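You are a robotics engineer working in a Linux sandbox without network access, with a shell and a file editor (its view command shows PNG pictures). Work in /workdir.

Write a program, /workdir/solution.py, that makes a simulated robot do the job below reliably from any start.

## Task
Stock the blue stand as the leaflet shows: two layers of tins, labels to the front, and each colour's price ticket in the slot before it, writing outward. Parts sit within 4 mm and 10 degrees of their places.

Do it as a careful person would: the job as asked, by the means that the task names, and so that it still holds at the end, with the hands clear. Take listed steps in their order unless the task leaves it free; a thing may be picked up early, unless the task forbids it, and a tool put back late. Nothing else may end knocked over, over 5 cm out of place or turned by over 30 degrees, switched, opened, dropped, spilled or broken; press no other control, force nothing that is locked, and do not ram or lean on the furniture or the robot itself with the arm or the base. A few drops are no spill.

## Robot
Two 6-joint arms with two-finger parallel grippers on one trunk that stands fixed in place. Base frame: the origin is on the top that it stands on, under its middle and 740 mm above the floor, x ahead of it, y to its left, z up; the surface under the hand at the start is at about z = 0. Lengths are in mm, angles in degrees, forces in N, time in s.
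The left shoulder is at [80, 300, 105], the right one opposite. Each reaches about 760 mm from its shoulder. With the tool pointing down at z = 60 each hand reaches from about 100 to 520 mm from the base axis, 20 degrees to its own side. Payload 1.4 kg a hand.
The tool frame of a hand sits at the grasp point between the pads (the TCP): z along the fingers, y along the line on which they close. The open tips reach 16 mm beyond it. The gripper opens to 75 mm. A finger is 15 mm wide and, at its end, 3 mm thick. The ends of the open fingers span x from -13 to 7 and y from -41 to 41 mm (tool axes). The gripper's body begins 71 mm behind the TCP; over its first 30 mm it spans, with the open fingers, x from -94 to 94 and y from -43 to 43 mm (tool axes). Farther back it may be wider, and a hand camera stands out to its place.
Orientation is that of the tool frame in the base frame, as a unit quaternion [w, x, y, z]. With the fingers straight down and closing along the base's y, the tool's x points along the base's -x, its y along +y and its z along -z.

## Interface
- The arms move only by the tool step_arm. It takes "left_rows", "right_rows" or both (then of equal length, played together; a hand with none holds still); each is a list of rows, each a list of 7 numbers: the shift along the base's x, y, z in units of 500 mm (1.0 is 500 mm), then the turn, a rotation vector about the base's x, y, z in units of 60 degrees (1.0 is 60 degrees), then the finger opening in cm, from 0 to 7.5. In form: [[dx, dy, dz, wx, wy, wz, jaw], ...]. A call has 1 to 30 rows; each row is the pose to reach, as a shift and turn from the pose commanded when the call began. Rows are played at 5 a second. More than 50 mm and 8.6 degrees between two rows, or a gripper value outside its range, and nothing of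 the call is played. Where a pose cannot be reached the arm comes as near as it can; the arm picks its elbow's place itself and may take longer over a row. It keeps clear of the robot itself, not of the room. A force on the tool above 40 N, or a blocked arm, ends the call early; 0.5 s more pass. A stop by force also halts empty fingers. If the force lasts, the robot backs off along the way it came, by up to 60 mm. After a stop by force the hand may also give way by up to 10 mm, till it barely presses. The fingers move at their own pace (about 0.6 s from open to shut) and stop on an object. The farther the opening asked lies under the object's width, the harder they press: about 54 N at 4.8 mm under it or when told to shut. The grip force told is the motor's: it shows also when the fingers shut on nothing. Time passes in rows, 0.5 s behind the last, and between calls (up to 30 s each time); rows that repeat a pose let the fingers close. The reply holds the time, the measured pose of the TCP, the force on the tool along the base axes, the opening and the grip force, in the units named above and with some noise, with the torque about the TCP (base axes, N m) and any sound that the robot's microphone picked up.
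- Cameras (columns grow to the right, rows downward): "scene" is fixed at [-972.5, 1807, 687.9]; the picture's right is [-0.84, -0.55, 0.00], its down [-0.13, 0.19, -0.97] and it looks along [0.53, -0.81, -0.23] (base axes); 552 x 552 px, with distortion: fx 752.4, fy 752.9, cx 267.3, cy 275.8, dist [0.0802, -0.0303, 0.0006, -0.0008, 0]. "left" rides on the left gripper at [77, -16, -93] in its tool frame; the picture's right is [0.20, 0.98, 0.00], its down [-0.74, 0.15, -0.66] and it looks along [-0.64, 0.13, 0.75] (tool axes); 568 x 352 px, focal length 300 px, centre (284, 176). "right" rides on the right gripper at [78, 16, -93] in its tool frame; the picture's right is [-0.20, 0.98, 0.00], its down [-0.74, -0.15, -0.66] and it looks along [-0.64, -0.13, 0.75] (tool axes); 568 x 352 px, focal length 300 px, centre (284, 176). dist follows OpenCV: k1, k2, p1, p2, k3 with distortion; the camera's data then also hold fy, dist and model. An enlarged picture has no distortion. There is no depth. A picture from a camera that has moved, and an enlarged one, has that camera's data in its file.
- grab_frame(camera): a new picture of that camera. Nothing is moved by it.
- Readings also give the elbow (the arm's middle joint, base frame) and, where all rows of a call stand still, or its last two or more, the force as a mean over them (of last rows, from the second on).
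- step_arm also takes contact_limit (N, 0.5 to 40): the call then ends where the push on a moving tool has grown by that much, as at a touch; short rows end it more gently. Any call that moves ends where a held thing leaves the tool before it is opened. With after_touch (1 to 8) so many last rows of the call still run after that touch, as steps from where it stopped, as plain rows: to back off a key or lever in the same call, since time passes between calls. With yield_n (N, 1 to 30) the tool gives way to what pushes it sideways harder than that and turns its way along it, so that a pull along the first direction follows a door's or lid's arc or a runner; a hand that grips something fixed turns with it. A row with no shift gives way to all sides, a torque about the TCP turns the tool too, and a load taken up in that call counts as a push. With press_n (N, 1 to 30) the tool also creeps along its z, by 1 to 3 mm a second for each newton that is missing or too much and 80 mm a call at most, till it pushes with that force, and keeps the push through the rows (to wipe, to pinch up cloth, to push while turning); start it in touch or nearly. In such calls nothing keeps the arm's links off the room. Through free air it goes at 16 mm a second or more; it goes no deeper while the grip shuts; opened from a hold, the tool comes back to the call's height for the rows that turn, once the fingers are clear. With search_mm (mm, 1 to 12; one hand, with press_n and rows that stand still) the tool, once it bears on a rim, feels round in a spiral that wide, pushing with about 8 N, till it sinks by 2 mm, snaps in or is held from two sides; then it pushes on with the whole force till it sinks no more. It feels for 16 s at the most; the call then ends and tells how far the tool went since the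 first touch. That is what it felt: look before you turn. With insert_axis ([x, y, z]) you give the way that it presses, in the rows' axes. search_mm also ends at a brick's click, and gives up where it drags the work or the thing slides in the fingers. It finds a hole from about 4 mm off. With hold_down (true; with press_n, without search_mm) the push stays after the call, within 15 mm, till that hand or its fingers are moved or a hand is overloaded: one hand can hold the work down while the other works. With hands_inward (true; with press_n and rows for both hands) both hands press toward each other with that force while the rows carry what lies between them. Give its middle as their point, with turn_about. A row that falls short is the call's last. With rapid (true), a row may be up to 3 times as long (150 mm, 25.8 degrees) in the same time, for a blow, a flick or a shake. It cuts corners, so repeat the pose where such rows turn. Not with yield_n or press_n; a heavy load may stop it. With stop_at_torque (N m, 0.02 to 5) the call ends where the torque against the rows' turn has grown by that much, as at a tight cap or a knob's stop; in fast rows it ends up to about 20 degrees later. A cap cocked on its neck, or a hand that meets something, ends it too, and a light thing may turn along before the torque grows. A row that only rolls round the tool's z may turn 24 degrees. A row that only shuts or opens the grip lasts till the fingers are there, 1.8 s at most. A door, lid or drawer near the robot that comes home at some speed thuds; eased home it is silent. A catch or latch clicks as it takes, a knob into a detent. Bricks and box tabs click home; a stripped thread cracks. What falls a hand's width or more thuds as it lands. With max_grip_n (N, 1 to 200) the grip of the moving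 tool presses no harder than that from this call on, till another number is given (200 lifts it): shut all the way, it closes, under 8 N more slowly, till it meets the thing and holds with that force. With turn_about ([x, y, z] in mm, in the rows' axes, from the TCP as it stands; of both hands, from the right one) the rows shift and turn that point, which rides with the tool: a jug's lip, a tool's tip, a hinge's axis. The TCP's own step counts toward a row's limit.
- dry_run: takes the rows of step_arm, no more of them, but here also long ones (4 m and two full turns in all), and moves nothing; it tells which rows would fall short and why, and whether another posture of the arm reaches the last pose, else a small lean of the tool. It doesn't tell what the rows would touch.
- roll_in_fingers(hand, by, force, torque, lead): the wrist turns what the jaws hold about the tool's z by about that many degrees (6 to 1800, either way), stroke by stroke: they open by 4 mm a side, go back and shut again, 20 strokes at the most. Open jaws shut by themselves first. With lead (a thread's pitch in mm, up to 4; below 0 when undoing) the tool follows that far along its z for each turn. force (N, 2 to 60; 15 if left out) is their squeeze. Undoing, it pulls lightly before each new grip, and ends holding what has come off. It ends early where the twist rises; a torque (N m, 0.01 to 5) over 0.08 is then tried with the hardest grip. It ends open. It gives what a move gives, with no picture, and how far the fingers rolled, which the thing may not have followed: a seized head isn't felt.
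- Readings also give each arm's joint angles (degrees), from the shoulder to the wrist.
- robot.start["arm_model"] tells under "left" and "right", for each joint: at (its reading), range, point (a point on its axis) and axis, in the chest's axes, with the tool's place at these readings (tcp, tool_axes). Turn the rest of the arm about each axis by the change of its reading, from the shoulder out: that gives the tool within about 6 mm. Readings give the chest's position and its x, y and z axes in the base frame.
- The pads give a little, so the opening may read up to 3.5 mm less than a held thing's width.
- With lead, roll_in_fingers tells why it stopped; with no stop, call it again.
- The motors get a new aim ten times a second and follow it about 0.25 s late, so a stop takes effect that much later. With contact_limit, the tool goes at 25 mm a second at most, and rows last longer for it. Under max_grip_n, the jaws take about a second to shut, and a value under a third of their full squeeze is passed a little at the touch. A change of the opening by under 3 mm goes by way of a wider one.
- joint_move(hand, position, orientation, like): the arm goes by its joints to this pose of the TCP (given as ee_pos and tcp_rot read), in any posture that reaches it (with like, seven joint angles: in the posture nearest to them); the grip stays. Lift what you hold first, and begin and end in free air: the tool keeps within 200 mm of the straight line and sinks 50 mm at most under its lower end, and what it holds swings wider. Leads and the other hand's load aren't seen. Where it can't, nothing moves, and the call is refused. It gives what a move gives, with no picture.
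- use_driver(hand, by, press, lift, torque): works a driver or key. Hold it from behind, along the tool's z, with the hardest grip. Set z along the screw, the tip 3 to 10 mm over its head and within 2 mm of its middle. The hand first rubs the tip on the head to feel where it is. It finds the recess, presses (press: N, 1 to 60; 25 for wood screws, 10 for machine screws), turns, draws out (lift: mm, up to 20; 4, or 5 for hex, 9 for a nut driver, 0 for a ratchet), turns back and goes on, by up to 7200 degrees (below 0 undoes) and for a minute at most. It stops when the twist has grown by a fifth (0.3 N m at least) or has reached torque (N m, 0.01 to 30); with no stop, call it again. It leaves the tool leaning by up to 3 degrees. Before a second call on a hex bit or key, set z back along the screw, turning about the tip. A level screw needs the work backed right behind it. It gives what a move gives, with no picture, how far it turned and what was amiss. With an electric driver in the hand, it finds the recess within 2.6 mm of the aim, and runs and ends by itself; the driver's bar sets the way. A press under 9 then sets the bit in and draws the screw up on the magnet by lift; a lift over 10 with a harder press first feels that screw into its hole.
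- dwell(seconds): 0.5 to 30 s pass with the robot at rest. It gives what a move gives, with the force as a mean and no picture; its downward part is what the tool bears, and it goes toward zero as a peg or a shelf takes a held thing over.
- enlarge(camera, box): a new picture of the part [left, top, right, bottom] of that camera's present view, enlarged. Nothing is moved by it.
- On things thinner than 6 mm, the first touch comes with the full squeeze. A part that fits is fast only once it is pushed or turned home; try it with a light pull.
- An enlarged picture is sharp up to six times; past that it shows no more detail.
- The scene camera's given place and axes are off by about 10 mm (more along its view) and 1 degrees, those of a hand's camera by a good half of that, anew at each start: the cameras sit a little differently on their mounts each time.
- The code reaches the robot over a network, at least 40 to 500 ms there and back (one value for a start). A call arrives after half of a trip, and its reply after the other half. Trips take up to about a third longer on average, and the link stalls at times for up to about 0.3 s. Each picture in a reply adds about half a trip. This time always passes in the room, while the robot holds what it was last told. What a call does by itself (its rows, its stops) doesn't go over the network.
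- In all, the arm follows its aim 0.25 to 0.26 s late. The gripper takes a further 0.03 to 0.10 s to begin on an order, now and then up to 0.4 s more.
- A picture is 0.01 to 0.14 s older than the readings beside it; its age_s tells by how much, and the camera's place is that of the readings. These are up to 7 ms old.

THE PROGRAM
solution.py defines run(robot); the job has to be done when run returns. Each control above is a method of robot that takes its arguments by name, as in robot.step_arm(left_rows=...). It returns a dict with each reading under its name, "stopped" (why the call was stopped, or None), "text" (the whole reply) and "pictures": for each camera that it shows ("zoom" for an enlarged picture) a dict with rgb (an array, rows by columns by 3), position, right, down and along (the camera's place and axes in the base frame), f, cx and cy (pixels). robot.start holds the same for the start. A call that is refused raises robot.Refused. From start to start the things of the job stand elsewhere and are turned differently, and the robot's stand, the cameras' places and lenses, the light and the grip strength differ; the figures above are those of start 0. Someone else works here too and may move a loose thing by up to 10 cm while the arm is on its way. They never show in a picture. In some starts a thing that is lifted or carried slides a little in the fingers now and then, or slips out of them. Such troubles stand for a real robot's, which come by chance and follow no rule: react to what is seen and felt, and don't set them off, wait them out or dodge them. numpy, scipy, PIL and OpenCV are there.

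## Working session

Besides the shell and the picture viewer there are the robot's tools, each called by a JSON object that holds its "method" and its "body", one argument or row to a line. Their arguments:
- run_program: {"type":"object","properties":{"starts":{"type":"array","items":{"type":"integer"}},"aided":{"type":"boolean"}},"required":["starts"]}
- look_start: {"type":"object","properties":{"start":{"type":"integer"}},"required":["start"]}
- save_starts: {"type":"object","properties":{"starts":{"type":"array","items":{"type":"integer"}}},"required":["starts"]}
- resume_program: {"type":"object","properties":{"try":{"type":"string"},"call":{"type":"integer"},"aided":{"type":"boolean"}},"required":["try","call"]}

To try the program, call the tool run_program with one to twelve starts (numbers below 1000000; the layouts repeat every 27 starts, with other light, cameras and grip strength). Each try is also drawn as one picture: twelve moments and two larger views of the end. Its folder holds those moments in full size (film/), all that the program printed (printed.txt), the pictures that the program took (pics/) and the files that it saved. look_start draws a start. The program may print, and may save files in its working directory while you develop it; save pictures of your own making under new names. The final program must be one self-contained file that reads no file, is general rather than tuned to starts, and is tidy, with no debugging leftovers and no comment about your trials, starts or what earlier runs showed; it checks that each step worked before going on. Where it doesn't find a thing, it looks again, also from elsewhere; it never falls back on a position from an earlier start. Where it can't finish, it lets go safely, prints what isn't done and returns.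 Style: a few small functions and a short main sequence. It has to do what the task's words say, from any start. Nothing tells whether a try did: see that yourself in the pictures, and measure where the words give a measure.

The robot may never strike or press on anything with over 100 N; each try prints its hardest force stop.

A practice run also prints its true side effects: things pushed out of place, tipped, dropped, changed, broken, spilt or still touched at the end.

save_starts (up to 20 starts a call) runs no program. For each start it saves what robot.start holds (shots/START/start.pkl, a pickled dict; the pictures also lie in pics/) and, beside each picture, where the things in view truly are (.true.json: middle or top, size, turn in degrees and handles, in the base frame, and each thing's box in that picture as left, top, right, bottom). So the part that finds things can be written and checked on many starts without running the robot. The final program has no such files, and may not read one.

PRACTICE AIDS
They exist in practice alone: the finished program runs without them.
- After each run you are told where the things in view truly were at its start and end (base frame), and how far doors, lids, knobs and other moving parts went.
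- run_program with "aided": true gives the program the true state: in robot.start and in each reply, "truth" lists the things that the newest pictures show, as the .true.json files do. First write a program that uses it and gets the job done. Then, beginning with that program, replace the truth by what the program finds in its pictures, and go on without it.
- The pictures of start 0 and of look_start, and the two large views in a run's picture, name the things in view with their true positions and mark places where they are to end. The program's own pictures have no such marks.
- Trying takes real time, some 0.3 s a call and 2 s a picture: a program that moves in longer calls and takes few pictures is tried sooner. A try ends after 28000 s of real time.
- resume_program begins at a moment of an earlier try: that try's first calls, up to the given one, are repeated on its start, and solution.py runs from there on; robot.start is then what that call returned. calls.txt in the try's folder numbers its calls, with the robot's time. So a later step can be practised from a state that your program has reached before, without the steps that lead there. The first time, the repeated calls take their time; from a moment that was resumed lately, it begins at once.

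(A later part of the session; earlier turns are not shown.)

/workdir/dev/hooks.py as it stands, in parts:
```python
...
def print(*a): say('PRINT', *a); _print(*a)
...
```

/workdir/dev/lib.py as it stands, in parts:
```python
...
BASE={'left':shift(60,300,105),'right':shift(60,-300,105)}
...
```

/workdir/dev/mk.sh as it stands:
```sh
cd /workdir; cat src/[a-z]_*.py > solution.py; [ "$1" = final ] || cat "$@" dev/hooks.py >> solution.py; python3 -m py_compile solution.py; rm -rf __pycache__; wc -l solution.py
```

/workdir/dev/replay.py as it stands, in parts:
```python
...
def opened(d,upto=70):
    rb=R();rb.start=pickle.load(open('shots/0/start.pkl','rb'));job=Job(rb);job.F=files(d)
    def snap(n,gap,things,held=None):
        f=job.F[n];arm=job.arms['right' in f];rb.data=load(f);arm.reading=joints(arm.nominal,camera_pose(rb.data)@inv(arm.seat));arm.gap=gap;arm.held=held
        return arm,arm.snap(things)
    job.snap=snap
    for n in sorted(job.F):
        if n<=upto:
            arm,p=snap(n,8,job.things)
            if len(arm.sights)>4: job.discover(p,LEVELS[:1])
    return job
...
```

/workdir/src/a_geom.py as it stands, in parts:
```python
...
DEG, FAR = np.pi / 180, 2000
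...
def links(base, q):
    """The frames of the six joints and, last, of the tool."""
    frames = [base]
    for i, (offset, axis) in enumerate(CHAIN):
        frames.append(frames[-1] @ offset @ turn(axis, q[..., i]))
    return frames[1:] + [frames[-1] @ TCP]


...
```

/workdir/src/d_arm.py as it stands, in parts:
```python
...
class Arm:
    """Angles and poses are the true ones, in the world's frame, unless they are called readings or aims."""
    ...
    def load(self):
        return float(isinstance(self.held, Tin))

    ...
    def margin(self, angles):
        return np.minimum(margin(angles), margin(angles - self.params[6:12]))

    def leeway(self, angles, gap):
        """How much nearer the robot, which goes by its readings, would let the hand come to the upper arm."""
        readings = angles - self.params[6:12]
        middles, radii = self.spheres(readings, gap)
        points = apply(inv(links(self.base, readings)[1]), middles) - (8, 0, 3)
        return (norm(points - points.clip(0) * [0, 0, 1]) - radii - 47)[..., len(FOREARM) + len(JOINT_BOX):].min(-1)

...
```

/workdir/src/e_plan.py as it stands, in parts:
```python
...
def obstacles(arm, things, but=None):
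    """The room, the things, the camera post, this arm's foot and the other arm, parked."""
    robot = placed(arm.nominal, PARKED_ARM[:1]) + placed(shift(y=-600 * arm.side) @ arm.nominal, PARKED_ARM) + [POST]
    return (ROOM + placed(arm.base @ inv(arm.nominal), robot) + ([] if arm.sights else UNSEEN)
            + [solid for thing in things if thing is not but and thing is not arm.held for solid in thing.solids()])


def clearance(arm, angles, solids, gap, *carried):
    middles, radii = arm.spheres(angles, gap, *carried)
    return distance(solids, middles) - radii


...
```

```bash
cd /workdir; sh dev/mk.sh final; for d in runs/029*; do echo "== $d"; grep -E "DROP|PRINT|search|DOUBT|Trace|Error" $d/say.txt | grep -v " 0 views" | grep -v "slipped" | cut -c1-170 | head -24; done
```

```text
1507 solution.py
== runs/029_start351
 207  69 search Ticket 6 views [[1, 3, 2, 4], [1, 1, 1, 1]] []
 307 102 search Tin 13 views [[4, 4, 4, 4], [1, 1, 1, 1]] []
 534 216 DROP yellow tin at y 26, z 93 (-21.0 26.6 93.5 y-90.3 t0.5)
 545 223 search Tin 1 views [[4, 4, 4, 4], [1, 1, 1, 1]] ['(12.4 20.8 49.4 y-89.9 t85.9)']
 592 249 search Tin 1 views [[4, 4, 4, 4], [1, 1, 1, 1]] ['(-8.5 -56.7 44.5 y0.0 t89.9)']
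 665 282 search Tin 3 views [[4, 4, 4, 4], [1, 1, 1, 1]] []
 686 290 DROP yellow tin at y 90, z 128 (-19.6 90.2 128.0 y-78.4 t0.3)
 712 299 search Tin 1 views [[4, 4, 4, 4], [1, 1, 1, 1]] ['(-120.9 182.7 27.3 y19.0 t89.9)']
 758 321 search Tin 2 views [[4, 4, 4, 4], [1, 1, 1, 1]] ['(-0.2 110.8 45.2 y-0.4 t90.2)']
 831 352 search Tin 3 views [[4, 4, 4, 4], [1, 1, 1, 1]] []
1391 656 PRINT leave: the tin does not get down
1535 740 DROP red tin at y -284, z 153 (-94.2 -284.0 153.0 y-27.1 t12.4)
1571 754 search Tin 3 views [[4, 4, 4, 4], [1, 1, 1, 1]] []
1680 806 PRINT take: something is in the way
1730 824 search Ticket 6 views [[4, 4, 4, 4], [1, 1, 1, 1]] []
1739 828 PRINT take: something is in the way
1748 832 search Ticket 1 views [[4, 4, 4, 4], [1, 1, 1, 1]] []
1960 953 DROP orange ticket at y 42, z 145 (-133.0 42.7 145.3 y17.8 t3.2)
2083 999 search Ticket 12 views [[4, 4, 4, 4], [1, 1, 1, 1]] []
2145 1025 search Ticket 2 views [[4, 4, 4, 4], [1, 1, 1, 1]] []
2174 1037 search Ticket 1 views [[4, 4, 4, 4], [1, 1, 1, 1]] []
2361 1108 search Ticket 22 views [[4, 4, 4, 4], [1, 1, 1, 1]] []
2416 1133 search Ticket 7 views [[4, 4, 4, 4], [1, 1, 1, 1]] []
2614 1206 search Ticket 24 views [[4, 4, 4, 4], [1, 1, 1, 1]] []
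== runs/029_start354
 192  66 search Ticket 5 views [[1, 1, 1, 1], [1, 1, 1, 1]] []
 301  98 search Tin 12 views [[4, 4, 4, 4], [1, 1, 1, 1]] []
 732 320 DROP yellow tin at y 363, z 114 (-40.6 363.0 114.3 y38.4 t0.5)
 770 335 search Tin 3 views [[4, 4, 4, 4], [1, 1, 1, 1]] []
 901 395 search Tin 1 views [[4, 4, 4, 4], [1, 1, 1, 1]] []
1040 469 DROP orange tin at y -370, z 150 (65.5 -370.2 150.1 y49.4 t0.1)
1049 475 search Tin 1 views [[4, 4, 4, 4], [1, 1, 1, 1]] []
1131 519 DROP red tin at y 276, z 186 (19.3 276.8 186.6 y46.2 t12.2)
1168 533 search Tin 2 views [[4, 4, 4, 4], [1, 1, 1, 1]] ['(34.7 368.4 31.1 y20.6 t89.4)']
1221 551 search Tin 2 views [[4, 4, 4, 4], [1, 1, 1, 1]] ['(28.5 364.2 27.4 y18.9 t92.6)']
1264 574 search Tin 2 views [[4, 4, 4, 4], [1, 1, 1, 1]] ['(-6.0 431.1 30.8 y65.2 t90.4)']
1321 597 search Tin 2 views [[4, 4, 4, 4], [1, 1, 1, 1]] []
1376 624 DROP red tin at y 263, z 270 (51.9 263.6 270.9 y-178.2 t32.4)
1554 690 search Tin 24 views [[4, 3, 4, 4], [1, 1, 1, 1]] []
1707 768 DOUBT ALL []
1746 782 search Ticket 5 views [[4, 3, 4, 4], [1, 1, 1, 1]] []
1950 847 search Tin 24 views [[4, 3, 4, 4], [1, 1, 1, 1]] []
1950 847 DOUBT ALL []
1975 857 search Ticket 5 views [[4, 3, 4, 4], [1, 1, 1, 1]] []
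2188 920 search Tin 24 views [[4, 3, 4, 4], [1, 1, 1, 1]] []
2188 920 DOUBT ALL []
2202 924 search Ticket 2 views [[4, 3, 4, 4], [1, 1, 1, 1]] []
2412 988 search Tin 24 views [[4, 3, 4, 4], [1, 1, 1, 1]] []
2412 988 PRINT stopped: the red tin at y 27, z 149 cannot be placed
== runs/029_start356
 158  59 search Ticket 5 views [[0, 3, 0, 2], [1, 1, 1, 1]] []
 258  89 search Tin 12 views [[4, 4, 4, 4], [1, 1, 1, 1]] []
1257 555 DROP orange ticket at y 38, z 98 (-134.9 38.7 98.8 y-16.8 t5.1)
1470 632 search Ticket 24 views [[4, 4, 4, 4], [1, 1, 1, 0]] []
1485 638 DROP green ticket at y -55, z 126 (-146.6 -55.7 126.3 y-17.0 t5.2)
1563 666 search Ticket 8 views [[4, 4, 4, 4], [1, 1, 1, 1]] []
1634 694 search Ticket 8 views [[4, 4, 4, 4], [1, 1, 1, 1]] []
1686 712 search Ticket 2 views [[4, 4, 4, 4], [1, 1, 1, 1]] []
1751 735 search Ticket 5 views [[4, 4, 4, 4], [1, 1, 1, 1]] []
1764 740 PRINT take: the grip missed
1774 745 search Ticket 1 views [[4, 4, 4, 4], [1, 1, 1, 1]] []
1888 782 search Ticket 3 views [[4, 4, 4, 4], [1, 1, 1, 1]] []
1960 807 search Ticket 5 views [[4, 4, 4, 4], [1, 1, 1, 1]] []
2163 875 search Ticket 24 views [[4, 4, 4, 4], [1, 1, 1, 0]] []
2388 948 search Ticket 24 views [[4, 4, 4, 4], [0, 1, 1, 1]] []
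2529 998 search Ticket 17 views [[4, 4, 4, 4], [1, 1, 1, 1]] []
2747 1069 search Ticket 24 views [[4, 4, 4, 4], [0, 1, 1, 1]] []
2923 1128 search Ticket 24 views [[4, 4, 4, 4], [0, 1, 1, 1]] []
3119 1190 search Ticket 24 views [[4, 4, 4, 4], [0, 1, 1, 1]] []
3280 1246 search Ticket 24 views [[4, 4, 4, 4], [0, 1, 1, 1]] []
3280 1246 PRINT stopped: the orange ticket at y -166, z 30 cannot be placed
3287 1247 PRINT not done: green ticket at y 166, z 30
3287 1247 PRINT not done: orange ticket at y -166, z 30
== runs/029_start359
 208  70 search Tin 6 views [[4, 4, 4, 4], [1, 1, 1, 1]] []
 268 101 DROP orange tin at y 76, z 170 (5.9 76.9 170.6 y0.1 t0.7)
 275 107 search Tin 1 views [[4, 4, 4, 4], [1, 1, 1, 1]] ['(-69.8 63.5 46.8 y-96.2 t92.0)']
 330 134 search Tin 2 views [[4, 4, 4, 4], [1, 1, 1, 1]] []
 558 256 DROP yellow tin at y 333, z 231 (89.9 333.7 231.8 y-7.8 t14.0)
 601 273 search Tin 2 views [[4, 4, 4, 4], [1, 1, 1, 1]] ['(11.9 408.4 32.8 y26.1 t90.1)']
 664 302 search Tin 4 views [[4, 4, 4, 4], [1, 1, 1, 1]] ['(-9.4 54.5 45.3 y-0.4 t90.0)']
 731 335 search Tin 3 views [[4, 4, 4, 4], [1, 1, 1, 1]] ['(-3.4 -1.4 44.8 y179.6 t90.3)']
 788 364 search Tin 4 views [[4, 4, 4, 4], [1, 1, 1, 1]] []
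 827 385 PRINT leave: the tin does not get down
1372 679 DROP red tin at y -294, z 123 (-94.8 -294.8 123.9 y-29.2 t15.1)
1385 686 search Tin 1 views [[4, 4, 4, 4], [1, 1, 1, 1]] []
1591 800 DROP orange ticket at y 148, z 122 (-103.6 148.0 122.5 y-6.2 t0.2)
== runs/029_start363
 148  54 search Ticket 2 views [[0, 2, 2, 2], [1, 1, 1, 1]] []
 242  84 search Tin 12 views [[4, 4, 4, 4], [1, 1, 1, 1]] []
 297 112 DROP orange tin at y 138, z 109 (-19.0 138.1 110.0 y-18.8 t0.7)
 342 129 search Tin 4 views [[4, 4, 4, 4], [1, 1, 1, 1]] ['(-84.8 136.9 56.8 y-43.4 t63.3)']
 419 163 search Tin 2 views [[4, 4, 4, 4], [1, 1, 1, 1]] []
 549 227 DROP yellow tin at y 457, z 147 (25.6 458.0 147.5 y5.3 t0.3)
 634 273 DROP green tin at y -377, z 193 (-52.4 -377.3 193.2 y-37.5 t18.1)
 665 288 search Tin 2 views [[4, 4, 4, 4], [1, 1, 1, 1]] ['(-95.9 -377.7 43.3 y-74.1 t74.1)']
 716 312 search Tin 2 views [[4, 4, 4, 4], [1, 1, 1, 1]] []
 738 322 DROP green tin at y 138, z 163 (-46.1 138.0 163.1 y121.4 t4.6)
 773 336 search Tin 3 views [[4, 4, 4, 4], [1, 1, 1, 1]] ['(-148.1 227.2 32.1 y-90.5 t91.6)']
 864 374 search Tin 2 views [[4, 4, 4, 4], [1, 1, 1, 1]] ['(-144.7 231.3 25.0 y89.1 t89.4)']
1104 496 search Tin 1 views [[4, 4, 4, 4], [1, 1, 1, 1]] ['(-147.4 232.0 21.8 y94.8 t86.9)']
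1579 733 search Tin 2 views [[4, 4, 4, 4], [1, 1, 1, 1]] []
1696 800 DROP orange ticket at y 6, z 138 (-89.4 6.1 138.8 y-2.1 t2.4)
1719 811 search Ticket 1 views [[4, 4, 4, 4], [1, 1, 1, 1]] []
1733 819 DROP orange ticket at y -116, z 142 (-86.5 -116.9 142.8 y-0.5 t9.7)
1911 886 search Ticket 24 views [[4, 4, 4, 4], [1, 1, 1, 0]] []
1931 895 DROP red ticket at y 127, z 132 (-102.3 127.6 132.9 y-2.0 t0.2)
2129 967 search Ticket 24 views [[4, 4, 4, 4], [1, 1, 1, 0]] []
2357 1056 search Ticket 24 views [[4, 4, 4, 4], [1, 1, 1, 0]] []
2538 1128 search Ticket 24 views [[4, 4, 4, 4], [1, 0, 1, 1]] []
2700 1188 search Ticket 24 views [[4, 4, 4, 4], [1, 1, 1, 0]] []
2893 1262 search Ticket 24 views [[4, 4, 4, 4], [1, 1, 1, 0]] []
== runs/029_start364
 159  55 search Ticket 1 views [[2, 2, 3, 2], [1, 1, 1, 1]] []
 225  75 search Tin 7 views [[4, 4, 4, 4], [1, 1, 1, 1]] []
 781 372 DROP orange tin at y -361, z 98 (60.0 -361.0 99.0 y55.6 t0.3)
 867 419 DROP orange tin at y -323, z 136 (-20.0 -323.7 136.3 y152.2 t5.4)
 895 431 search Tin 1 views [[4, 4, 4, 4], [1, 1, 1, 1]] ['(-0.2 -433.1 33.3 y60.9 t90.3)']
 934 452 search Tin 1 views [[4, 4, 4, 4], [1, 1, 1, 1]] ['(22.2 -385.6 33.1 y123.6 t89.9)']
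 983 478 search Tin 1 views [[4, 4, 4, 4], [1, 1, 1, 1]] ['(15.6 -300.9 32.3 y-55.0 t89.8)']
1025 500 search Tin 1 views [[4, 4, 4, 4], [1, 1, 1, 1]] ['(16.8 -301.9 32.4 y-55.3 t89.7)']
1069 523 search Tin 1 views [[4, 4, 4, 4], [1, 1, 1, 1]] ['(15.6 -301.2 32.7 y-54.9 t89.8)']
1116 549 search Tin 1 views [[4, 4, 4, 4], [1, 1, 1, 1]] ['(16.2 -301.4 32.7 y-53.5 t90.3)']
1161 572 search Tin 1 views [[4, 4, 4, 4], [1, 1, 1, 1]] ['(16.3 -301.4 32.4 y-53.8 t90.3)']
1206 595 search Tin 1 views [[4, 4, 4, 4], [1, 1, 1, 1]] ['(15.1 -301.6 32.6 y-54.4 t90.1)']
1255 620 search Tin 1 views [[4, 4, 4, 4], [1, 1, 1, 1]] ['(15.6 -302.3 31.9 y-54.4 t89.9)']
1304 646 search Tin 1 views [[4, 4, 4, 4], [1, 1, 1, 1]] ['(16.0 -301.0 31.9 y-54.4 t90.0)']
1342 667 search Tin 1 views [[4, 4, 4, 4], [1, 1, 1, 1]] ['(15.9 -302.1 31.7 y-54.3 t90.3)']
1359 675 DROP orange tin at y -307, z 143 (20.1 -307.9 143.5 y-57.5 t90.6)
1397 690 search Tin 2 views [[4, 4, 4, 4], [1, 1, 1, 1]] ['(19.2 -308.9 31.8 y-59.2 t89.7)']
1444 713 search Tin 2 views [[4, 4, 4, 4], [1, 1, 1, 1]] []
1896 952 DROP red ticket at y 57, z 155 (-94.2 57.8 155.6 y2.7 t7.5)
2112 1032 search Ticket 24 views [[4, 4, 4, 4], [1, 0, 1, 1]] []
2192 1071 search Ticket 9 views [[4, 4, 4, 4], [1, 1, 1, 1]] []
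2339 1128 search Ticket 24 views [[4, 4, 4, 4], [1, 0, 1, 1]] []
2472 1183 search Ticket 24 views [[4, 4, 4, 4], [1, 0, 1, 1]] []
2526 1205 search Ticket 9 views [[4, 4, 4, 4], [1, 1, 1, 1]] []
== runs/029_start365
 190  68 search Tin 6 views [[4, 4, 4, 4], [1, 1, 1, 1]] []
 208  77 DROP orange tin at y 324, z 282 (135.6 324.9 282.5 y-20.9 t25.6)
 394 142 search Tin 22 views [[4, 4, 4, 4], [1, 1, 1, 1]] ['(409.3 330.2 27.0 y-0.3 t89.6)']
 477 189 DROP orange tin at y -242, z 195 (33.3 -242.8 195.2 y28.2 t11.1)
 506 201 search Tin 1 views [[4, 4, 4, 4], [1, 1, 1, 1]] ['(409.3 330.2 27.0 y-0.3 t89.6)', '(-43.5 -266.6 53.5 y-17.5 t50.7)']
 696 293 search Tin 3 views [[4, 4, 4, 4], [1, 1, 1, 1]] ['(409.3 330.2 27.0 y-0.3 t89.6)', '(-42.8 -267.0 52.8 y-18.0 t50.8)']
 794 338 search Tin 3 views [[4, 4, 4, 4], [1, 1, 1, 1]] ['(409.3 330.2 27.0 y-0.3 t89.6)', '(-43.6 -266.7 52.6 y-17.5 t51.1)']
 906 385 search Tin 9 views [[4, 4, 4, 4], [1, 1, 1, 1]] ['(409.3 330.2 27.0 y-0.3 t89.6)', '(-44.3 -266.8 51.8 y-15.0 t48.0)']
 949 407 search Tin 1 views [[4, 4, 4, 4], [1, 1, 1, 1]] ['(409.3 330.2 27.0 y-0.3 t89.6)', '(-65.0 -281.2 31.7 y-83.0 t90.3)']
 993 428 search Tin 1 views [[4, 4, 4, 4], [1, 1, 1, 1]] ['(409.3 330.2 27.0 y-0.3 t89.6)', '(-65.5 -281.4 31.9 y-83.7 t90.4)']
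1046 440 DROP red tin at y -332, z 126 (-48.6 -332.6 126.1 y-29.5 t3.6)
1064 449 search Tin 1 views [[4, 4, 4, 4], [1, 1, 1, 1]] ['(409.3 330.2 27.0 y-0.3 t89.6)', '(-65.9 -281.0 30.6 y-72.2 t88.7)', '(-3.0 -398.4 28.6 y38.3 t90.7)']
1087 458 DROP red tin at y -373, z 215 (-31.2 -373.0 215.2 y30.6 t75.5)
1098 464 search Tin 1 views [[4, 4, 4, 4], [1, 1, 1, 1]] ['(409.3 330.2 27.0 y-0.3 t89.6)', '(-26.8 -375.5 31.1 y74.6 t90.3)', '(-65.3 -280.9 31.2 y-81.1 t89.9)']
1139 485 search Tin 1 views [[4, 4, 4, 4], [1, 1, 1, 1]] ['(409.3 330.2 27.0 y-0.3 t89.6)', '(-93.7 -422.9 30.2 y113.0 t90.9)', '(-65.3 -280.4 31.2 y-79.6 t89.7)']
1185 507 search Tin 1 views [[4, 4, 4, 4], [1, 1, 1, 1]] ['(409.3 330.2 27.0 y-0.3 t89.6)', '(-132.7 -395.7 32.1 y-6.8 t89.2)', '(-66.6 -282.6 33.4 y-88.0 t91.0)']
1247 533 search Tin 2 views [[4, 4, 4, 4], [1, 1, 1, 1]] ['(409.3 330.2 27.0 y-0.3 t89.6)', '(-65.8 -281.1 32.2 y-81.0 t89.9)', '(-93.8 -421.7 32.7 y110.4 t89.0)']
1261 537 PRINT take: something is in the way
1271 541 search Tin 1 views [[4, 4, 4, 4], [1, 1, 1, 1]] ['(409.3 330.2 27.0 y-0.3 t89.6)', '(-65.8 -281.1 32.2 y-81.0 t89.9)', '(-75.4 -420.5 31.5 y116.5 t89.6)']
1321 569 search Tin 2 views [[4, 4, 4, 4], [1, 1, 1, 1]] ['(409.3 330.2 27.0 y-0.3 t89.6)', '(-61.9 -278.3 31.2 y-77.1 t90.1)', '(-92.6 -422.6 31.4 y110.7 t89.1)']
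1338 573 PRINT take: something is in the way
1347 578 search Tin 1 views [[4, 4, 4, 4], [1, 1, 1, 1]] ['(409.3 330.2 27.0 y-0.3 t89.6)', '(-61.9 -278.3 31.2 y-77.1 t90.1)', '(-92.1 -422.8 31.4 y110.5 t88.9)']
1361 582 PRINT take: something is in the way
1370 587 search Tin 1 views [[4, 4, 4, 4], [1, 1, 1, 1]] ['(409.3 330.2 27.0 y-0.3 t89.6)', '(-61.9 -278.3 31.2 y-77.1 t90.1)', '(-90.8 -426.0 31.7 y111.0 t89.2)']
== runs/029_start366
 237  83 search Tin 13 views [[4, 4, 4, 4], [1, 1, 1, 1]] []
 398 167 DROP yellow tin at y 461, z 160 (49.0 461.0 160.1 y6.4 t2.3)
 426 179 search Tin 2 views [[4, 4, 4, 4], [1, 1, 1, 1]] ['(-34.9 462.1 32.2 y89.5 t89.8)']
 493 208 search Tin 4 views [[4, 4, 4, 4], [1, 1, 1, 1]] ['(-3.9 0.2 43.6 y177.8 t90.3)']
 582 243 search Tin 6 views [[4, 4, 4, 4], [1, 1, 1, 1]] []
 634 269 DROP green tin at y -362, z 172 (-74.0 -362.2 172.7 y-29.9 t3.2)
 716 299 search Tin 8 views [[4, 4, 4, 4], [1, 1, 1, 1]] []
 812 347 DROP yellow tin at y 233, z 224 (29.8 233.0 224.2 y-2.0 t17.2)
 854 363 search Tin 4 views [[4, 4, 4, 4], [1, 1, 1, 1]] ['(-262.5 295.0 27.7 y68.0 t91.3)']
 873 369 PRINT take: something is in the way
 879 373 search Tin 1 views [[4, 4, 4, 4], [1, 1, 1, 1]] ['(-260.6 295.0 27.5 y67.3 t90.2)']
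 889 377 PRINT take: something is in the way
 914 387 search Tin 3 views [[4, 4, 4, 4], [1, 1, 1, 1]] ['(-262.2 295.5 25.5 y67.7 t90.5)']
1338 605 DROP green tin at y 300, z 129 (45.7 300.2 129.6 y93.7 t0.4)
1352 613 search Tin 1 views [[4, 4, 4, 4], [1, 1, 1, 1]] ['(-262.2 295.5 25.5 y67.7 t90.5)']
1488 679 DROP red tin at y -334, z 280 (58.9 -334.1 280.4 y-164.1 t27.0)
1519 693 search Tin 3 views [[4, 4, 4, 4], [1, 1, 1, 1]] ['(-262.2 295.5 25.5 y67.7 t90.5)', '(102.1 -266.4 39.8 y103.3 t109.4)']
1566 714 search Tin 1 views [[4, 4, 4, 4], [1, 1, 1, 1]] ['(-262.2 295.5 25.5 y67.7 t90.5)', '(6.7 -385.2 31.3 y124.6 t89.7)']
1629 743 search Tin 2 views [[4, 4, 4, 4], [1, 1, 1, 1]] ['(-262.2 295.5 25.5 y67.7 t90.5)']
1762 803 search Tin 1 views [[4, 4, 4, 4], [1, 1, 1, 1]] ['(-70.7 326.4 31.1 y-66.2 t90.2)']
1842 833 search Tin 4 views [[4, 4, 4, 4], [1, 1, 1, 1]] []
1967 889 DROP yellow ticket at y -115, z 132 (-73.4 -115.7 132.6 y-3.1 t2.3)
2152 958 search Ticket 24 views [[4, 4, 4, 4], [1, 1, 0, 1]] []
2238 1007 PRINT leave: the ticket does not go into its slot
== runs/029_start368
 124  50 search Ticket 2 views [[0, 0, 1, 1], [1, 1, 1, 1]] []
 201  74 search Tin 10 views [[4, 4, 4, 4], [1, 1, 1, 1]] []
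 786 392 DROP yellow tin at y 240, z 202 (76.7 240.5 202.4 y-46.9 t6.8)
 874 423 search Tin 8 views [[4, 4, 4, 4], [1, 1, 1, 1]] ['(283.1 340.5 43.0 y-86.5 t179.4)']
1025 496 search Tin 1 views [[4, 4, 4, 4], [1, 1, 1, 1]] ['(-39.5 436.6 31.5 y-118.4 t90.0)']
1082 521 search Tin 2 views [[4, 4, 4, 4], [1, 1, 1, 1]] []
1266 615 DROP yellow ticket at y -140, z 134 (-98.7 -140.9 134.6 y8.0 t0.6)
1293 628 search Ticket 1 views [[4, 4, 4, 4], [1, 1, 1, 1]] []
== runs/029_start370
 167  58 search Ticket 3 views [[1, 1, 2, 3], [1, 1, 1, 1]] []
 260  88 search Tin 12 views [[4, 4, 4, 4], [1, 1, 1, 1]] []
 290 101 PRINT leave: the tin does not get down
1130 510 DROP red tin at y 294, z 141 (-84.9 294.6 141.2 y48.3 t0.7)
1154 521 search Tin 2 views [[4, 4, 4, 4], [1, 1, 1, 1]] []
1167 527 DROP red tin at y 294, z 130 (-85.5 294.0 130.2 y48.8 t0.3)
1203 539 search Tin 2 views [[4, 4, 4, 4], [1, 1, 1, 1]] []
1490 675 DROP orange ticket at y 42, z 99 (-146.4 42.2 99.1 y3.8 t5.0)
1516 688 search Ticket 2 views [[4, 4, 4, 4], [1, 1, 1, 1]] []
1548 701 search Ticket 2 views [[4, 4, 4, 4], [1, 1, 1, 1]] []
1833 799 search Ticket 24 views [[4, 4, 4, 4], [1, 1, 1, 0]] []
2009 858 search Ticket 24 views [[4, 4, 4, 4], [1, 1, 1, 0]] []
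2172 913 search Ticket 23 views [[4, 4, 4, 4], [1, 1, 1, 1]] []
2172 913 PRINT stopped: the orange ticket at y -166, z 30 cannot be placed
2179 914 PRINT not done: orange ticket at y -166, z 30
== runs/029_start372
 149  54 search Ticket 1 views [[1, 2, 1, 2], [1, 1, 1, 1]] []
 254  86 search Tin 12 views [[4, 4, 4, 4], [1, 1, 1, 1]] []
 312 117 DROP orange tin at y 27, z 143 (-21.5 27.6 143.2 y39.4 t0.5)
 325 125 search Tin 2 views [[4, 4, 4, 4], [1, 1, 1, 1]] ['(8.2 29.3 62.7 y39.4 t5.7)']
 365 148 search Tin 2 views [[4, 4, 4, 4], [1, 1, 1, 1]] []
 484 217 DROP green tin at y -368, z 179 (-75.6 -368.1 179.8 y-32.8 t14.2)
 521 234 search Tin 4 views [[4, 4, 4, 4], [1, 1, 1, 1]] ['(-287.9 -473.2 21.9 y-128.0 t88.7)']
 668 303 search Tin 1 views [[4, 4, 4, 4], [1, 1, 1, 1]] ['(-287.9 -473.2 21.9 y-128.0 t88.7)', '(-17.4 -63.7 48.3 y-25.9 t86.3)']
 726 331 search Tin 2 views [[4, 4, 4, 4], [1, 1, 1, 1]] ['(-287.9 -473.2 21.9 y-128.0 t88.7)', '(3.0 111.4 43.6 y3.3 t91.4)']
 764 346 PRINT leave: the tin does not get down
 809 369 search Tin 2 views [[4, 4, 4, 4], [1, 1, 1, 1]] ['(-287.9 -473.2 21.9 y-128.0 t88.7)']
 898 418 DROP yellow tin at y 300, z 167 (-9.9 300.1 167.9 y-0.3 t10.6)
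    self.attempt(self.search, shape)
    n = sum(e['e'] == 'snap' for e in LOG); f(s, shape); say('search', shape.__name__, sum(e['e'] == 'snap' for e in LOG) - n, 'views', counts(s), [brief(t.pose) for t in
  File "solution.py", line 1175, in search
AttributeError: 'NoneType' object has no attribute 'pose'
== runs/029_start375
 137  51 search Ticket 1 views [[1, 2, 2, 3], [1, 1, 1, 1]] []
 195  70 search Tin 7 views [[4, 4, 4, 4], [1, 1, 1, 1]] []
1165 575 DROP green ticket at y 137, z 141 (-88.1 137.6 141.6 y0.5 t4.4)
1281 616 search Ticket 11 views [[4, 4, 4, 4], [1, 1, 1, 1]] []
1495 691 search Ticket 24 views [[4, 4, 4, 4], [0, 1, 1, 1]] []
1591 741 search Ticket 6 views [[4, 4, 4, 4], [1, 1, 1, 1]] []
1750 800 search Ticket 24 views [[4, 4, 4, 4], [0, 1, 1, 1]] []
1936 862 search Ticket 24 views [[4, 4, 4, 4], [0, 1, 1, 1]] []
1936 862 PRINT stopped: the green ticket at y 166, z 30 cannot be placed
1943 863 PRINT not done: green ticket at y 166, z 30
```

```bash
cd /workdir; awk '$1>=1950 && $1<=3000' runs/029_start366/say.txt | cut -c1-150 | grep -v "forget" | awk '/miss/{n++; if(n%3!=1) next} {print}' | head -70
```

```text
1967 889 DROP yellow ticket at y -115, z 132 (-73.4 -115.7 132.6 y-3.1 t2.3)
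1969 891 take r Ticket yellow (-140.3 -121.8 28.8 y-2.3 t0.3) tilt 10 False gap 0.0
1969 891 PRINT take: it slipped out of the fingers
1987 899 inspect 3 views [[], [1.0], [0.7], [0.5], [1.2]]
2152 958 search Ticket 24 views [[4, 4, 4, 4], [1, 1, 0, 1]] []
2152 958 search Tin 0 views [[4, 4, 4, 4], [1, 1, 0, 1]] []
2172 967    hold [-0.  -1.6  0.7  0.6 -0.5  0.3] (99, 1.0) touch [-1.2 -0.1 -0. ]
2172 967 take l Ticket green (-135.6 -21.7 28.0 y-3.2 t0.4) tilt 15 True gap 1.8
2175 969    hold [-0.   0.  -0.3 -0.6  0.  -0.2] (100, 1.0) touch [-1.  -0.  -0.2]
2177 971    hold [-0.  -0.1 -0.1 -0.7  0.2 -0.2] (101, 1.0) touch [-0.7 -0.5  0.1]
2180 973       miss [ 0.1  0.7 -4.4] F [0.6, -0.7, 5.0]
2188 979    left at (-73.6 165.9 30.8 y0.2 t4.5) (81, 0.99) OK 
2207 987    hold [ 0.   0.8 -0.3  0.3 -0.3  0.2] (103, 1.0) touch [-0.4  0.   0. ]
2207 987 take r Ticket orange (-131.0 77.8 28.5 y-3.5 t0.5) tilt 10 True gap 1.7
2210 989    hold [ 0.1  0.1 -0.3  0.   0.1 -0. ] (102, 0.99) touch [-0.   0.1  0.1]
2213 991    hold [ 0.1  0.4 -0.3  0.2 -0.2  0.1] (100, 0.98) touch [-0.3  0.1 -0.2]
2216 993       miss [-0.4 -0.2 -1.1] F [-0.8, -0.8, 11.2]
2225 999       miss [ 2.2  1.4 -1.2] F [-1.0, -0.9, 11.0]
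2235 1005       miss [-1.3  1.8 -1.2] F [-0.5, 0.6, 11.8]
2238 1007 PRINT leave: the ticket does not go into its slot
2241 1010    hold [ 0.  -0.1 -0.2 -0.1  0.2 -0.1] (100, 0.97) touch [0.4 0.2 0.5]
2244 1012    hold [ 0.   0.4 -0.2  0.2 -0.2  0.2] (96, 0.91) touch [-0.4  0.2 -0. ]
2250 1016       miss [-2.   1.1 -1.5] F [-1.0, -0.4, 10.4]
2260 1022       miss [ 0.9 -1.5 -1.3] F [-0.1, -0.1, 10.3]
2270 1028       miss [-0.3 -2.7 -1.5] F [-1.6, 0.4, 10.1]
2270 1028 PRINT leave: the ticket does not go into its slot
2273 1031    hold [ 0.1 -0.2 -0.2  0.2  0.3 -0.2] (101, 0.98) touch [ 0.1 -0.1  0.2]
2276 1033    hold [-0.   0.3 -0.   0.  -0.2  0.1] (100, 0.97) touch [-0.3  0.2 -0.3]
2286 1039       miss [ 1.8 -0.3 -1.9] F [-0.7, -1.2, 8.9]
2295 1045       miss [-0.1  1.3 -2. ] F [-0.7, -1.1, 11.0]
2301 1049 PRINT leave: the ticket does not go into its slot
2306 1052    hold [ 0.  -0.1 -0.1 -0.2  0.1 -0.2] (102, 1.0) touch [ 0.1 -0.5 -0. ]
2309 1054    hold [-0.   0.  -0.1 -0.3  0.1  0.1] (103, 1.0) touch [-0.  -0.  -0.7]
2312 1056       miss [  0.7   0.2 -12.1] F [0.5, 1.1, 0.4]
2317 1060    left at (-131.2 76.0 28.8 y-3.4 t0.3) (93, 1.0) OK 
2359 1076 PRINT search: row 1 steps farther than a row can; nothing moved
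2359 1076 search Tin 0 views [[4, 4, 4, 4], [1, 1, 0, 1]] []
2366 1081 take r Ticket orange (-130.9 76.6 28.3 y-4.0 t0.5) tilt 5 False gap 14.9
2376 1087    hold [ 0.   1.2 -0.   0.4 -0.4  0. ] (105, 1.0) touch [-0.4 -0.   0. ]
2376 1087 take r Ticket orange (-131.1 76.5 27.6 y-3.7 t0.6) tilt 15 True gap 2.0
2379 1089    hold [ 0.   0.1 -0.5  0.   0.   0.1] (103, 0.98) touch [0.2 0.2 0.5]
2382 1091    hold [-1.3  1.4  0.8  0.7 -0.1  2.9] (74, 0.65) touch [-0.3  0.1 -0.3]
2390 1095       miss [-0.3  0.2  0.5] F [-0.1, -2.0, 13.8]
2398 1101       miss [ 0.1  0.2 -0. ] F [0.1, -2.2, 15.6]
2408 1107       miss [-0.3 -0.1 -0.7] F [-1.0, -0.4, 15.6]
2408 1107 PRINT leave: the ticket does not go into its slot
2414 1110    hold [ 1.2 -1.2 -0.5 -0.1  0.1 -2.7] (103, 0.98) touch [0.2 0.2 0.8]
2418 1112    hold [-2.5 -2.3  8.1  4.6 -1.4  3.1] (34, 0.64) touch [-0.3  0.3 -0.3]
2432 1118       miss [-4.4 -5.9  1.8] F [-9.8, -4.6, 33.3]
2436 1120 STOP stopped in row 10 (right hand): the force on the tool passed its limit at 40 N (the readings are from after the stop); the commanded po
2436 1120 PRINT leave: stopped in row 10 (right hand): the force on the tool passed its limit at 40 N (the readings are from after the stop); the comm
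2443 1123    hold [ 1.2  1.2  0.2  7.8  0.2 -3.1] (93, 0.97) touch [-0.4  0.1  0.2]
2445 1125    hold [ 0.1  0.1 -0.3  0.3  0.1 -0.2] (92, 0.97) touch [0.3 0.1 0.4]
2448 1127    hold [-0.   0.6  0.1  1.1 -0.2  0.4] (89, 0.95) touch [ 0.3 -0.  -0.5]
2459 1133       miss [1.  2.7 2.2] F [-0.5, -1.1, 16.4]
2470 1139       miss [1.  1.4 1. ] F [-0.7, -0.9, 20.9]
2477 1143 PRINT leave: the ticket does not go into its slot
2483 1147    hold [ 0.1  0.3 -0.2  1.6  0.2 -0.5] (90, 0.96) touch [-0.3 -0.   0.1]
2485 1149    hold [ 0.   0.4 -0.2  0.4 -0.1  0.2] (87, 0.94) touch [ 0.3 -0.  -0.5]
2489 1151       miss [0.7 1.  2.5] F [1.3, 2.5, 14.5]
2499 1157       miss [0.3 0.4 1.6] F [0.5, 1.8, 17.7]
2509 1163       miss [-0.3  0.5  1.3] F [0.2, 0.0, 19.5]
2513 1165 PRINT leave: the ticket does not go into its slot
2518 1168    hold [ 0.1  0.2 -0.2  1.   0.1 -0.3] (89, 0.96) touch [0.5 0.  0.4]
2521 1170    hold [ 0.1  0.3 -0.2  0.6 -0.   0.1] (87, 0.95) touch [ 0.4  0.2 -0.5]
2527 1174       miss [0.5 1.7 1.5] F [0.7, 2.8, 13.3]
2538 1180       miss [0.1 0.4 0.5] F [-0.5, 0.8, 16.6]
2548 1186       miss [-0.4 -0.   0.3] F [1.5, 3.5, 18.5]
2548 1186 PRINT leave: the ticket does not go into its slot
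2728 1259 search Ticket 24 views [[4, 4, 4, 4], [1, 1, 0, 1]] []
```

```bash
cd /workdir; awk '$1>=1660 && $1<=1800' runs/029_start351/say.txt | cut -c1-150 | head -24; echo; awk '$1>=1375 && $1<=1420' runs/029_start351/say.txt | cut -c1-150; echo; awk '$1>=265 && $1<=320' runs/029_start370/say.txt | cut -c1-150;  echo; awk '$1>=810 && $1<=850' runs/029_start359/say.txt | cut -c1-150
```

```text
1664 801 inspect 4 views [[0.8], [1.1], [1.7], [1.3], [0.6], [0.7], [1.2], [1.6]]
1680 806 take r Ticket red (-216.8 178.1 28.4 y18.6 t0.4) tilt 15 False gap 15.7
1680 806 PRINT take: something is in the way
1682 807    forget red ticket at y 176, z 29 30
1730 824 search Ticket 6 views [[4, 4, 4, 4], [1, 1, 1, 1]] []
1730 824 search Tin 0 views [[4, 4, 4, 4], [1, 1, 1, 1]] []
1739 828 take r Ticket red (-220.6 177.5 28.9 y19.5 t2.9) tilt 30 False gap 15.1
1739 828 PRINT take: something is in the way
1741 829    forget red ticket at y 176, z 29 30
1748 832 search Ticket 1 views [[4, 4, 4, 4], [1, 1, 1, 1]] []
1748 832 search Tin 0 views [[4, 4, 4, 4], [1, 1, 1, 1]] []
1769 841    hold [-0.5 -2.2 -0.3 -1.4 -0.3  0.5] (97, 1.0) touch [-0.  -0.4 -0.3]
1769 841 take l Ticket red (-222.4 178.0 28.8 y19.3 t1.9) tilt 5 True gap 2.2
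1772 843    hold [ 0.  -0.1 -0.2 -0.1 -0.   0. ] (98, 1.0) touch [ 0.  -0.1  0.4]
1774 845    hold [-0.   0.2 -0.4  0.6  0.3  0.1] (98, 1.0) touch [-1.  -0.1  0.3]
1778 847       miss [  0.7  -0.9 -10.9] F [-2.2, 4.2, -0.7]
1779 848       miss [ 0.7 -0.6 -0.8] F [-1.6, 1.7, 2.5]
1782 851    left at (-73.3 55.2 31.0 y-0.0 t6.1) (51, 1.0) OK 

1380 650    hold [-0.8 -0.   0.3 -0.3 -0.7  0.6] (211, 0.91) touch [0. 0. 0.]
1380 650 take l Tin green (-83.6 455.7 48.5 y22.3 t0.3) tilt 20 True gap 52.6
1385 652    hold [ 0.  -0.1 -0.1 -0.1  0.1 -0.1] (200, 0.86) touch [0.2 0.2 0.1]
1387 654    hold [-0.1  0.   0.1  0.  -0.   0.1] (190, 0.82) touch [-0.5 -0.1  0.1]
1391 656       miss [-0.9 -0.2  5.2] F [0.5, -1.9, 5.5]
1391 656 PRINT leave: the tin does not get down
1395 659    hold [-0.1 -0.1 -5.3 -0.4 -0.2  2.4] (201, 0.89) touch [ 0.2  0.2 -0.2]
1398 661    hold [ 0.   0.  -0.   0.   0.   0.2] (196, 0.87) touch [-0.2 -0.1 -0.2]
1401 663       miss [-0.3  0.2 -0.3] F [1.3, -2.1, 2.3]
1404 666    left at (0.2 83.2 148.6 y9.0 t0.6) (170, 0.88) relay 
1420 673    hold [ 0.4 -0.3  0.2  0.5 -0.6 -1.5] (207, 0.87) touch [ 0.5 -0.1  0.1]
1420 673 take r Tin green (0.2 83.2 148.6 y9.0 t0.6) tilt 28 True gap 52.4

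 278  95    hold [ 0.2 -0.9  1.2  0.6 -0.4  0.2] (223, 0.92) touch [0. 0. 0.]
 278  95 take l Tin orange (-17.2 423.3 48.0 y-13.1 t0.5) tilt 20 True gap 52.5
 282  97    hold [ 0.2  0.1  0.1  0.  -0.1 -0.1] (225, 0.93) touch [0.5 0.1 0.3]
 286  99    hold [-0.1 -0.1  0.1 -0.1 -0.  -0.1] (217, 0.89) touch [-0.4  0.4  0.2]
 290 101       miss [-0.3  0.7  6.1] F [0.2, -1.9, 6.4]
 290 101 PRINT leave: the tin does not get down
 295 104    hold [-0.  -0.1 -6.5 -0.2 -0.8 -1. ] (218, 0.91) touch [-0.1 -0.5 -0.4]
 297 106    hold [-0. -0. -0.  0. -0.  0.] (223, 0.93) touch [ 0.1 -0.3 -0.5]
 301 108    hold [-0.  -0.2  0.1 -0.1 -0.1 -0.3] (224, 0.93) touch [ 0.2  0.4 -0.1]
 305 110       miss [0.  0.2 0.3] F [0.5, -1.3, 1.8]
 308 113    left at (-0.6 138.5 61.2 y19.6 t0.2) (189, 0.86) relay 

 816 378    hold [-0.  -0.3 -0.5  0.3  0.   0. ] (200, 0.83) touch [-0.3  0.2  0.1]
 822 383    hold [-0.4  2.7 -8.6 -0.9 -0.1  1.5] (183, 0.82) touch [0.2 0.4 0.2]
 827 385       miss [-12.7   7.6   4.7] F [-1.0, 4.9, 15.9]
 827 385 PRINT leave: the tin does not get down
 832 389    hold [-0.  -0.2 -0.2  0.1  0.1  0. ] (173, 0.77) touch [ 0.1 -0.1 -0. ]
 835 391    hold [ 0.  -0.  -0.2  0.2 -0.   0.1] (182, 0.82) touch [ 0.7  0.9 -0.7]
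 839 393       miss [-0.1  0.1 -1.2] F [0.3, -0.6, 2.2]
 842 396    left at (-0.5 -28.0 61.4 y0.1 t0.1) (168, 0.74) OK 
```

```bash
cd /workdir; export OMP_NUM_THREADS=1 PYTHONPATH=$PYTHONPATH:dev; cat > dev/plays.py <<'E'
# python3 dev/plays.py rundir first last
from truth import *
np.set_printoptions(precision=1,suppress=True,linewidth=220)
L=pickle.load(open(sys.argv[1]+'/log.pkl','rb'));a,b=map(int,sys.argv[2:4])
for e in L:
    if a<=e['n']<=b:
        if e['e']=='play':
            o=e['o'];nm=e['arm'];N=BASE[nm];d=(links(N,e['reading'])[-1]-links(N,e['aims'][-1])[-1])[:3,3]
            print(e['n'],nm[0],len(e['aims']),'tool',e['tool'][:3,3],'z',e['tool'][:3,2].round(2).tolist(),'q',e['reading']/DEG,'off',d,'F',o[nm+'_ft_force'],o[nm+'_finger_gap'],o['stopped'] or '',o['text'][:110].split('\n')[0] if len(sys.argv)>4 else '')
        elif e['e']=='settle': print(e['n'],'settle',e['before'],e['after'])
        elif e['e']=='snap': print(e['n'],'snap',e['arm'],'sight' if e['sight'] else 'NO SIGHT')
E
timeout 100 python3 dev/plays.py runs/029_start351 802 807 1;  timeout 100 python3 dev/plays.py runs/029_start351 825 829 1; timeout 100 python3 dev/show.py runs/029_start351 dev/a.png 2 1 804 826; echo;  timeout 100 python3 dev/plays.py runs/029_start366 1070 1079 1
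```

```text
802 r 1 tool [  -4.9 -245.8  492.9] z [1.0, 0.0, 0.01] q [ -1.2 -34.9  66.8  55.8  -2.4   5.1] off [ 1.5  1.1 -1.9] F [0.7, 0.7, -1.1] 15.6  t: 1666.6
803 l 24 tool [-18.4 354.5 492.7] z [1.0, 0.01, 0.01] q [  0.5 -34.7  67.   58.7  -0.2   4.1] off [ 1.6 -0.4 -2. ] F [-0.1, -1.7, -0.6] 74.6  t: 1672.0
804 r 28 tool [-201.3  158.6  125.9] z [-0.17, 0.24, -0.95] q [ 81.3  27.3  55.1  83.  -13.6 -20.4] off [1.  0.8 1. ] F [-0.5, -2.6, -2.0] 15.6  t: 1678.2
805 snap right sight
806 r 9 tool [-215.4  175.1   65.8] z [-0.17, 0.25, -0.95] q [ 83.6  30.2  64.4  70.  -13.1 -18.1] off [ 0.5 -0.2 14.8] F [0.7, 5.2, 10.4] 15.7  t: 1680.8
806 settle [-0.2 -0.2 12.3] [-0.2 -0.2 12.3]
807 r 7 tool [-202.4  158.1  111.6] z [-0.17, 0.24, -0.96] q [ 81.5  27.1  58.6  80.  -13.6 -20.5] off [  0.5   1.1 -16.8] F [-0.5, 1.2, -0.7] 15.6  t: 1682.8
825 r 1 tool [-117.3  123.3  219.4] z [0.02, 0.87, -0.49] q [ 70.2 -20.6 111.5  27.6 -17.2 -81.9] off [ 0.9 -1.1  0.5] F [-0.3, -0.9, -1.0] 15.0  t: 1732.0
826 r 19 tool [-196.4  136.9  126.7] z [-0.24, 0.47, -0.85] q [ 76.7   9.8  81.3  61.7 -21.7 -22. ] off [ 2.8 -1.5  1.9] F [-0.4, -1.4, -0.8] 15.0  t: 1736.4
827 snap right sight
828 r 11 tool [-213.2  174.2   65.5] z [-0.24, 0.48, -0.85] q [ 80.6  17.9  85.4  47.5 -19.9 -17.3] off [ 1.9  1.6 15.6] F [1.9, 1.8, 10.0] 15.1  t: 1739.4
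828 settle [ 1.4  1.6 13.1] [ 1.4  1.6 13.1]
829 r 7 tool [-196.6  137.6  112.6] z [-0.24, 0.47, -0.85] q [ 76.9  10.   84.1  58.4 -21.6 -20.8] off [  0.8   1.2 -13.5] F [0.5, 1.1, 0.0] 15.0  t: 1741.4

1070 r 27 tool [-97.8 157.8 145.8] z [0.02, -0.01, -1.0] q [ 71.6  16.6  65.6  96.   -0.9 -82.9] off [ 1.  -1.2  0.4] F [-1.3, -5.1, -2.2] 8.1  t: 2347.4
1071 snap right sight
1072 r 21 tool [-103.5  -36.1  210.8] z [0.04, 0.57, -0.82] q [ 17.7 -23.9  91.   97.  -33.8 -43.8] off [0.3 0.5 0.3] F [0.7, 0.4, 1.6] 8.1  t: 2352.8
1073 r 21 tool [-113.1 -138.8  139.3] z [0.42, 0.54, -0.73] q [-46.5 -26.8 117.3  95.9 -42.8 -14.7] off [ 0.2 -0.1  0.5] F [0.8, 1.2, 1.6] 8.1  t: 2357.7
1074 snap right sight
1075 r 20 tool [-113.4 -134.5  139.4] z [0.4, 0.54, -0.74] q [-43.8 -27.7 117.   95.8 -42.2 -15.4] off [ 10.3 -46.8 -22.3] F [0.6, 1.4, -0.2] 8.1  t: 2359.4
1076 r 20 tool [-113.4 -134.5  139.4] z [0.4, 0.54, -0.74] q [-43.8 -27.7 117.   95.8 -42.2 -15.4] off [ -28.3 -165.9  -10.1] F [0.6, 1.4, -0.2] 8.1  t: 2359.4
1077 r 1 tool [-113.2 -134.3  139.5] z [0.4, 0.54, -0.74] q [-43.7 -27.6 116.9  95.8 -42.2 -15.3] off [-0.5  1.9  0.5] F [-1.0, 0.5, -0.7] 14.9  t: 2360.6
1078 r 29 tool [-113.4 -134.2  139.6] z [0.4, 0.54, -0.74] q [-43.7 -27.7 116.9  95.8 -42.2 -15.1] off [  17.8 -238.9   12.1] F [0.1, -0.3, -0.6] 14.9  t: 2361.6
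1079 snap right sight
```

View /workdir/dev/a.png

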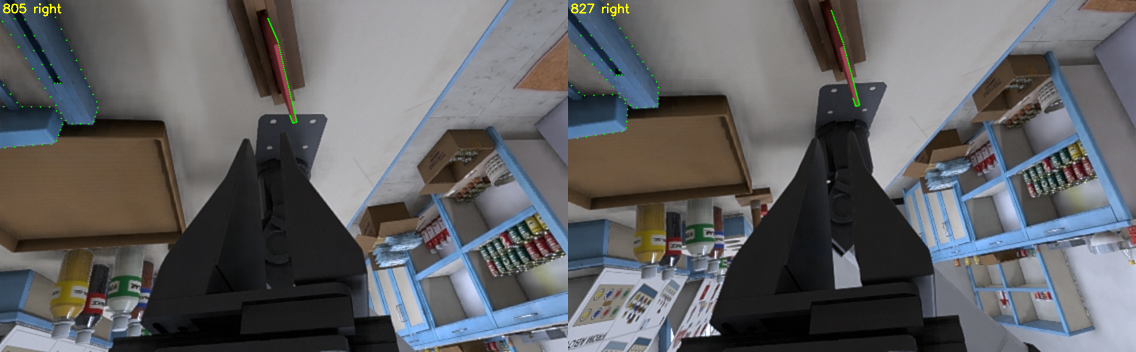

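```bash
cd /workdir; export OMP_NUM_THREADS=1 PYTHONPATH=$PYTHONPATH:dev; cat > /tmp/x.py <<'E'
from truth import *
np.set_printoptions(precision=1,suppress=True,linewidth=220)
L=pickle.load(open('runs/029_start351/log.pkl','rb'));last=None
for e in L:
    if e['e']=='snap':
        for a in e['truth'] or []:
            if 'ticket' in a['name'] and a['centre'][0]<110 and a['centre']!=last: last=a['centre'];print(e['n'],np.subtract(last,(310,-50,0)),a['yaw']+90)
    if e['e']=='fit' and e['shape']=='Ticket' and e['kind']==1 and e['n']<845: print('  fit',e['n'],e['prior'][:3,3],e['pose'][:3,3],e['q'])
L=pickle.load(open('runs/029_start366/log.pkl','rb'));S=[e for e in L if e['e']=='snap' and e['n']==1074][0]
rb=type('R',(),dict(start=pickle.load(open('shots/0/start.pkl','rb'))));arm=Arm(rb,'right');arm.params=S['params'];arm.sights=[1]
for e in L:
    if e['e']=='play' and e['n'] in (1075,1078):
        q=e['aims'][:8]+arm.params[6:12];print(e['o']['text'][-400:]);print(e['aims'][:8]/DEG);print(arm.leeway(q,8),clearance(arm,q,obstacles(arm,[]),8).min(-1),arm.margin(q))
E
timeout 100 python3 /tmp/x.py
```

```text
7 [-216.  178.   29.] 18.0
  fit 21 [-89.3 289.7  29. ] [-89.3 289.7  29. ] (0, 0)
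  fit 28 [-84.4 274.4  29. ] [-84.4 274.4  29. ] (5, 0.08)
  fit 55 [-211.4  171.    29. ] [-215.9  178.2   29.1] (60, 1.0)
  fit 57 [-90.6 292.5  29. ] [-90.6 292.5  29. ] (0, 0)
  fit 57 [-212.5  174.5   29. ] [-212.5  174.5   29. ] (38, 0.93)
  fit 59 [-95.3 285.6  29. ] [-95.3 285.6  29. ] (37, 0.53)
  fit 64 [-216.5  184.2   29. ] [-216.5  184.2   29. ] (0, 0)
  fit 69 [-216.6  180.7   29. ] [-216.8  178.1   28.4] (93, 1.0)
296 [-221.  178.   29.] 19.0
  fit 751 [ -98.9 -287.5   29. ] [ -98.9 -287.5   29. ] (0, 0)
  fit 805 [-215.6  178.    28.9] [-221.   176.9   29.3] (79, 1.0)
  fit 810 [-216.3  169.7   29. ] [-220.3  177.6   29.2] (87, 0.93)
  fit 816 [-217.1  169.6   29. ] [-222.1  177.6   29.2] (88, 0.95)
  fit 824 [-216.8  170.7   29. ] [-220.6  177.5   28.9] (84, 0.9)
  fit 827 [-218.6  177.5   28.9] [-221.   176.5   29.1] (79, 1.0)
  fit 832 [-218.7  172.7   29. ] [-222.4  178.    28.8] (78, 0.84)
  fit 837 [-220.6  178.1   28.9] [-224.7  178.5   29.2] (52, 1.0)
  fit 841 [-179.   179.9  133.8] [-178.8  177.7  133.5] (97, 1.0)
  fit 843 [-98.3  56.8 137.1] [-98.3  56.7 136.9] (98, 1.0)
 0.0, 130.7, 82.1, 47.8, -15.6]
right_elbow: [-16.5, -228.8, 340.8]
right hand out of reach, approached as far as the arm can: row 4 (row 4: the arm would meet the robot's body; short by 6.0 mm and 6.0 degrees)
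right joints allow a turn about the tool's z of: [70.0, 0.0]
chest position: [-0.2, 0.1, 105.2]
chest axes: [[1.0, 0.0, 0.0], [0.0, 1.0, 0.0], [0.0, 0.0, 1.0]]
head pan, tilt: [-13.4, 65.2]
[[-45.9 -27.2 117.   96.1 -42.4 -15.1]
 [-44.8 -27.5 116.8  96.2 -42.3 -15.7]
 [-43.1 -27.9 116.4  96.4 -42.1 -16.8]
 [-40.7 -28.5 115.8  96.6 -41.8 -18.2]
 [-37.9 -29.3 115.2  96.8 -41.3 -19.8]
 [-34.6 -30.2 114.5  96.9 -40.7 -21.5]
 [-30.9 -31.2 113.8  97.  -39.9 -23.4]
 [-26.9 -32.3 113.1  97.  -38.8 -25.2]]
[-18.3 -18.9 -19.9 -20.9 -22.  -22.7 -23.  -22.5] [28.4 28.4 28.5 28.4 28.3 28.3 30.7 33.3] [4.4 4.3 4.2 3.9 3.8 3.6 3.5 3.5]
 0.0, 130.7, 82.2, 47.8, -15.4]
right_elbow: [-16.5, -228.8, 340.8]
right hand out of reach, approached as far as the arm can: row 2 (row 2: the arm would meet the robot's body; short by 4.0 mm and 1.0 degrees)
right joints allow a turn about the tool's z of: [70.0, 0.0]
chest position: [-0.2, 0.1, 105.2]
chest axes: [[1.0, 0.0, 0.0], [0.0, 1.0, 0.0], [0.0, 0.0, 1.0]]
head pan, tilt: [-13.4, 65.2]
[[-43.3 -28.  116.7  96.  -41.7 -15.6]
 [-42.6 -28.6 116.6  96.1 -41.2 -15.8]
 [-41.5 -29.5 116.3  96.2 -40.3 -16.2]
 [-39.9 -30.7 116.   96.3 -39.1 -16.7]
 [-37.9 -32.  115.5  96.4 -37.8 -17.4]
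 [-35.3 -33.4 114.9  96.4 -36.4 -18.1]
 [-32.2 -34.9 114.1  96.4 -34.9 -18.9]
 [-28.6 -36.3 113.2  95.9 -33.6 -19.7]]
[-18.9 -19.5 -20.4 -21.4 -22.1 -22.5 -22.1 -20.4] [28.  27.1 25.7 24.3 26.4 29.  27.7 28.3] [4.5 4.5 4.4 4.3 4.2 4.1 4.1 4.7]
```

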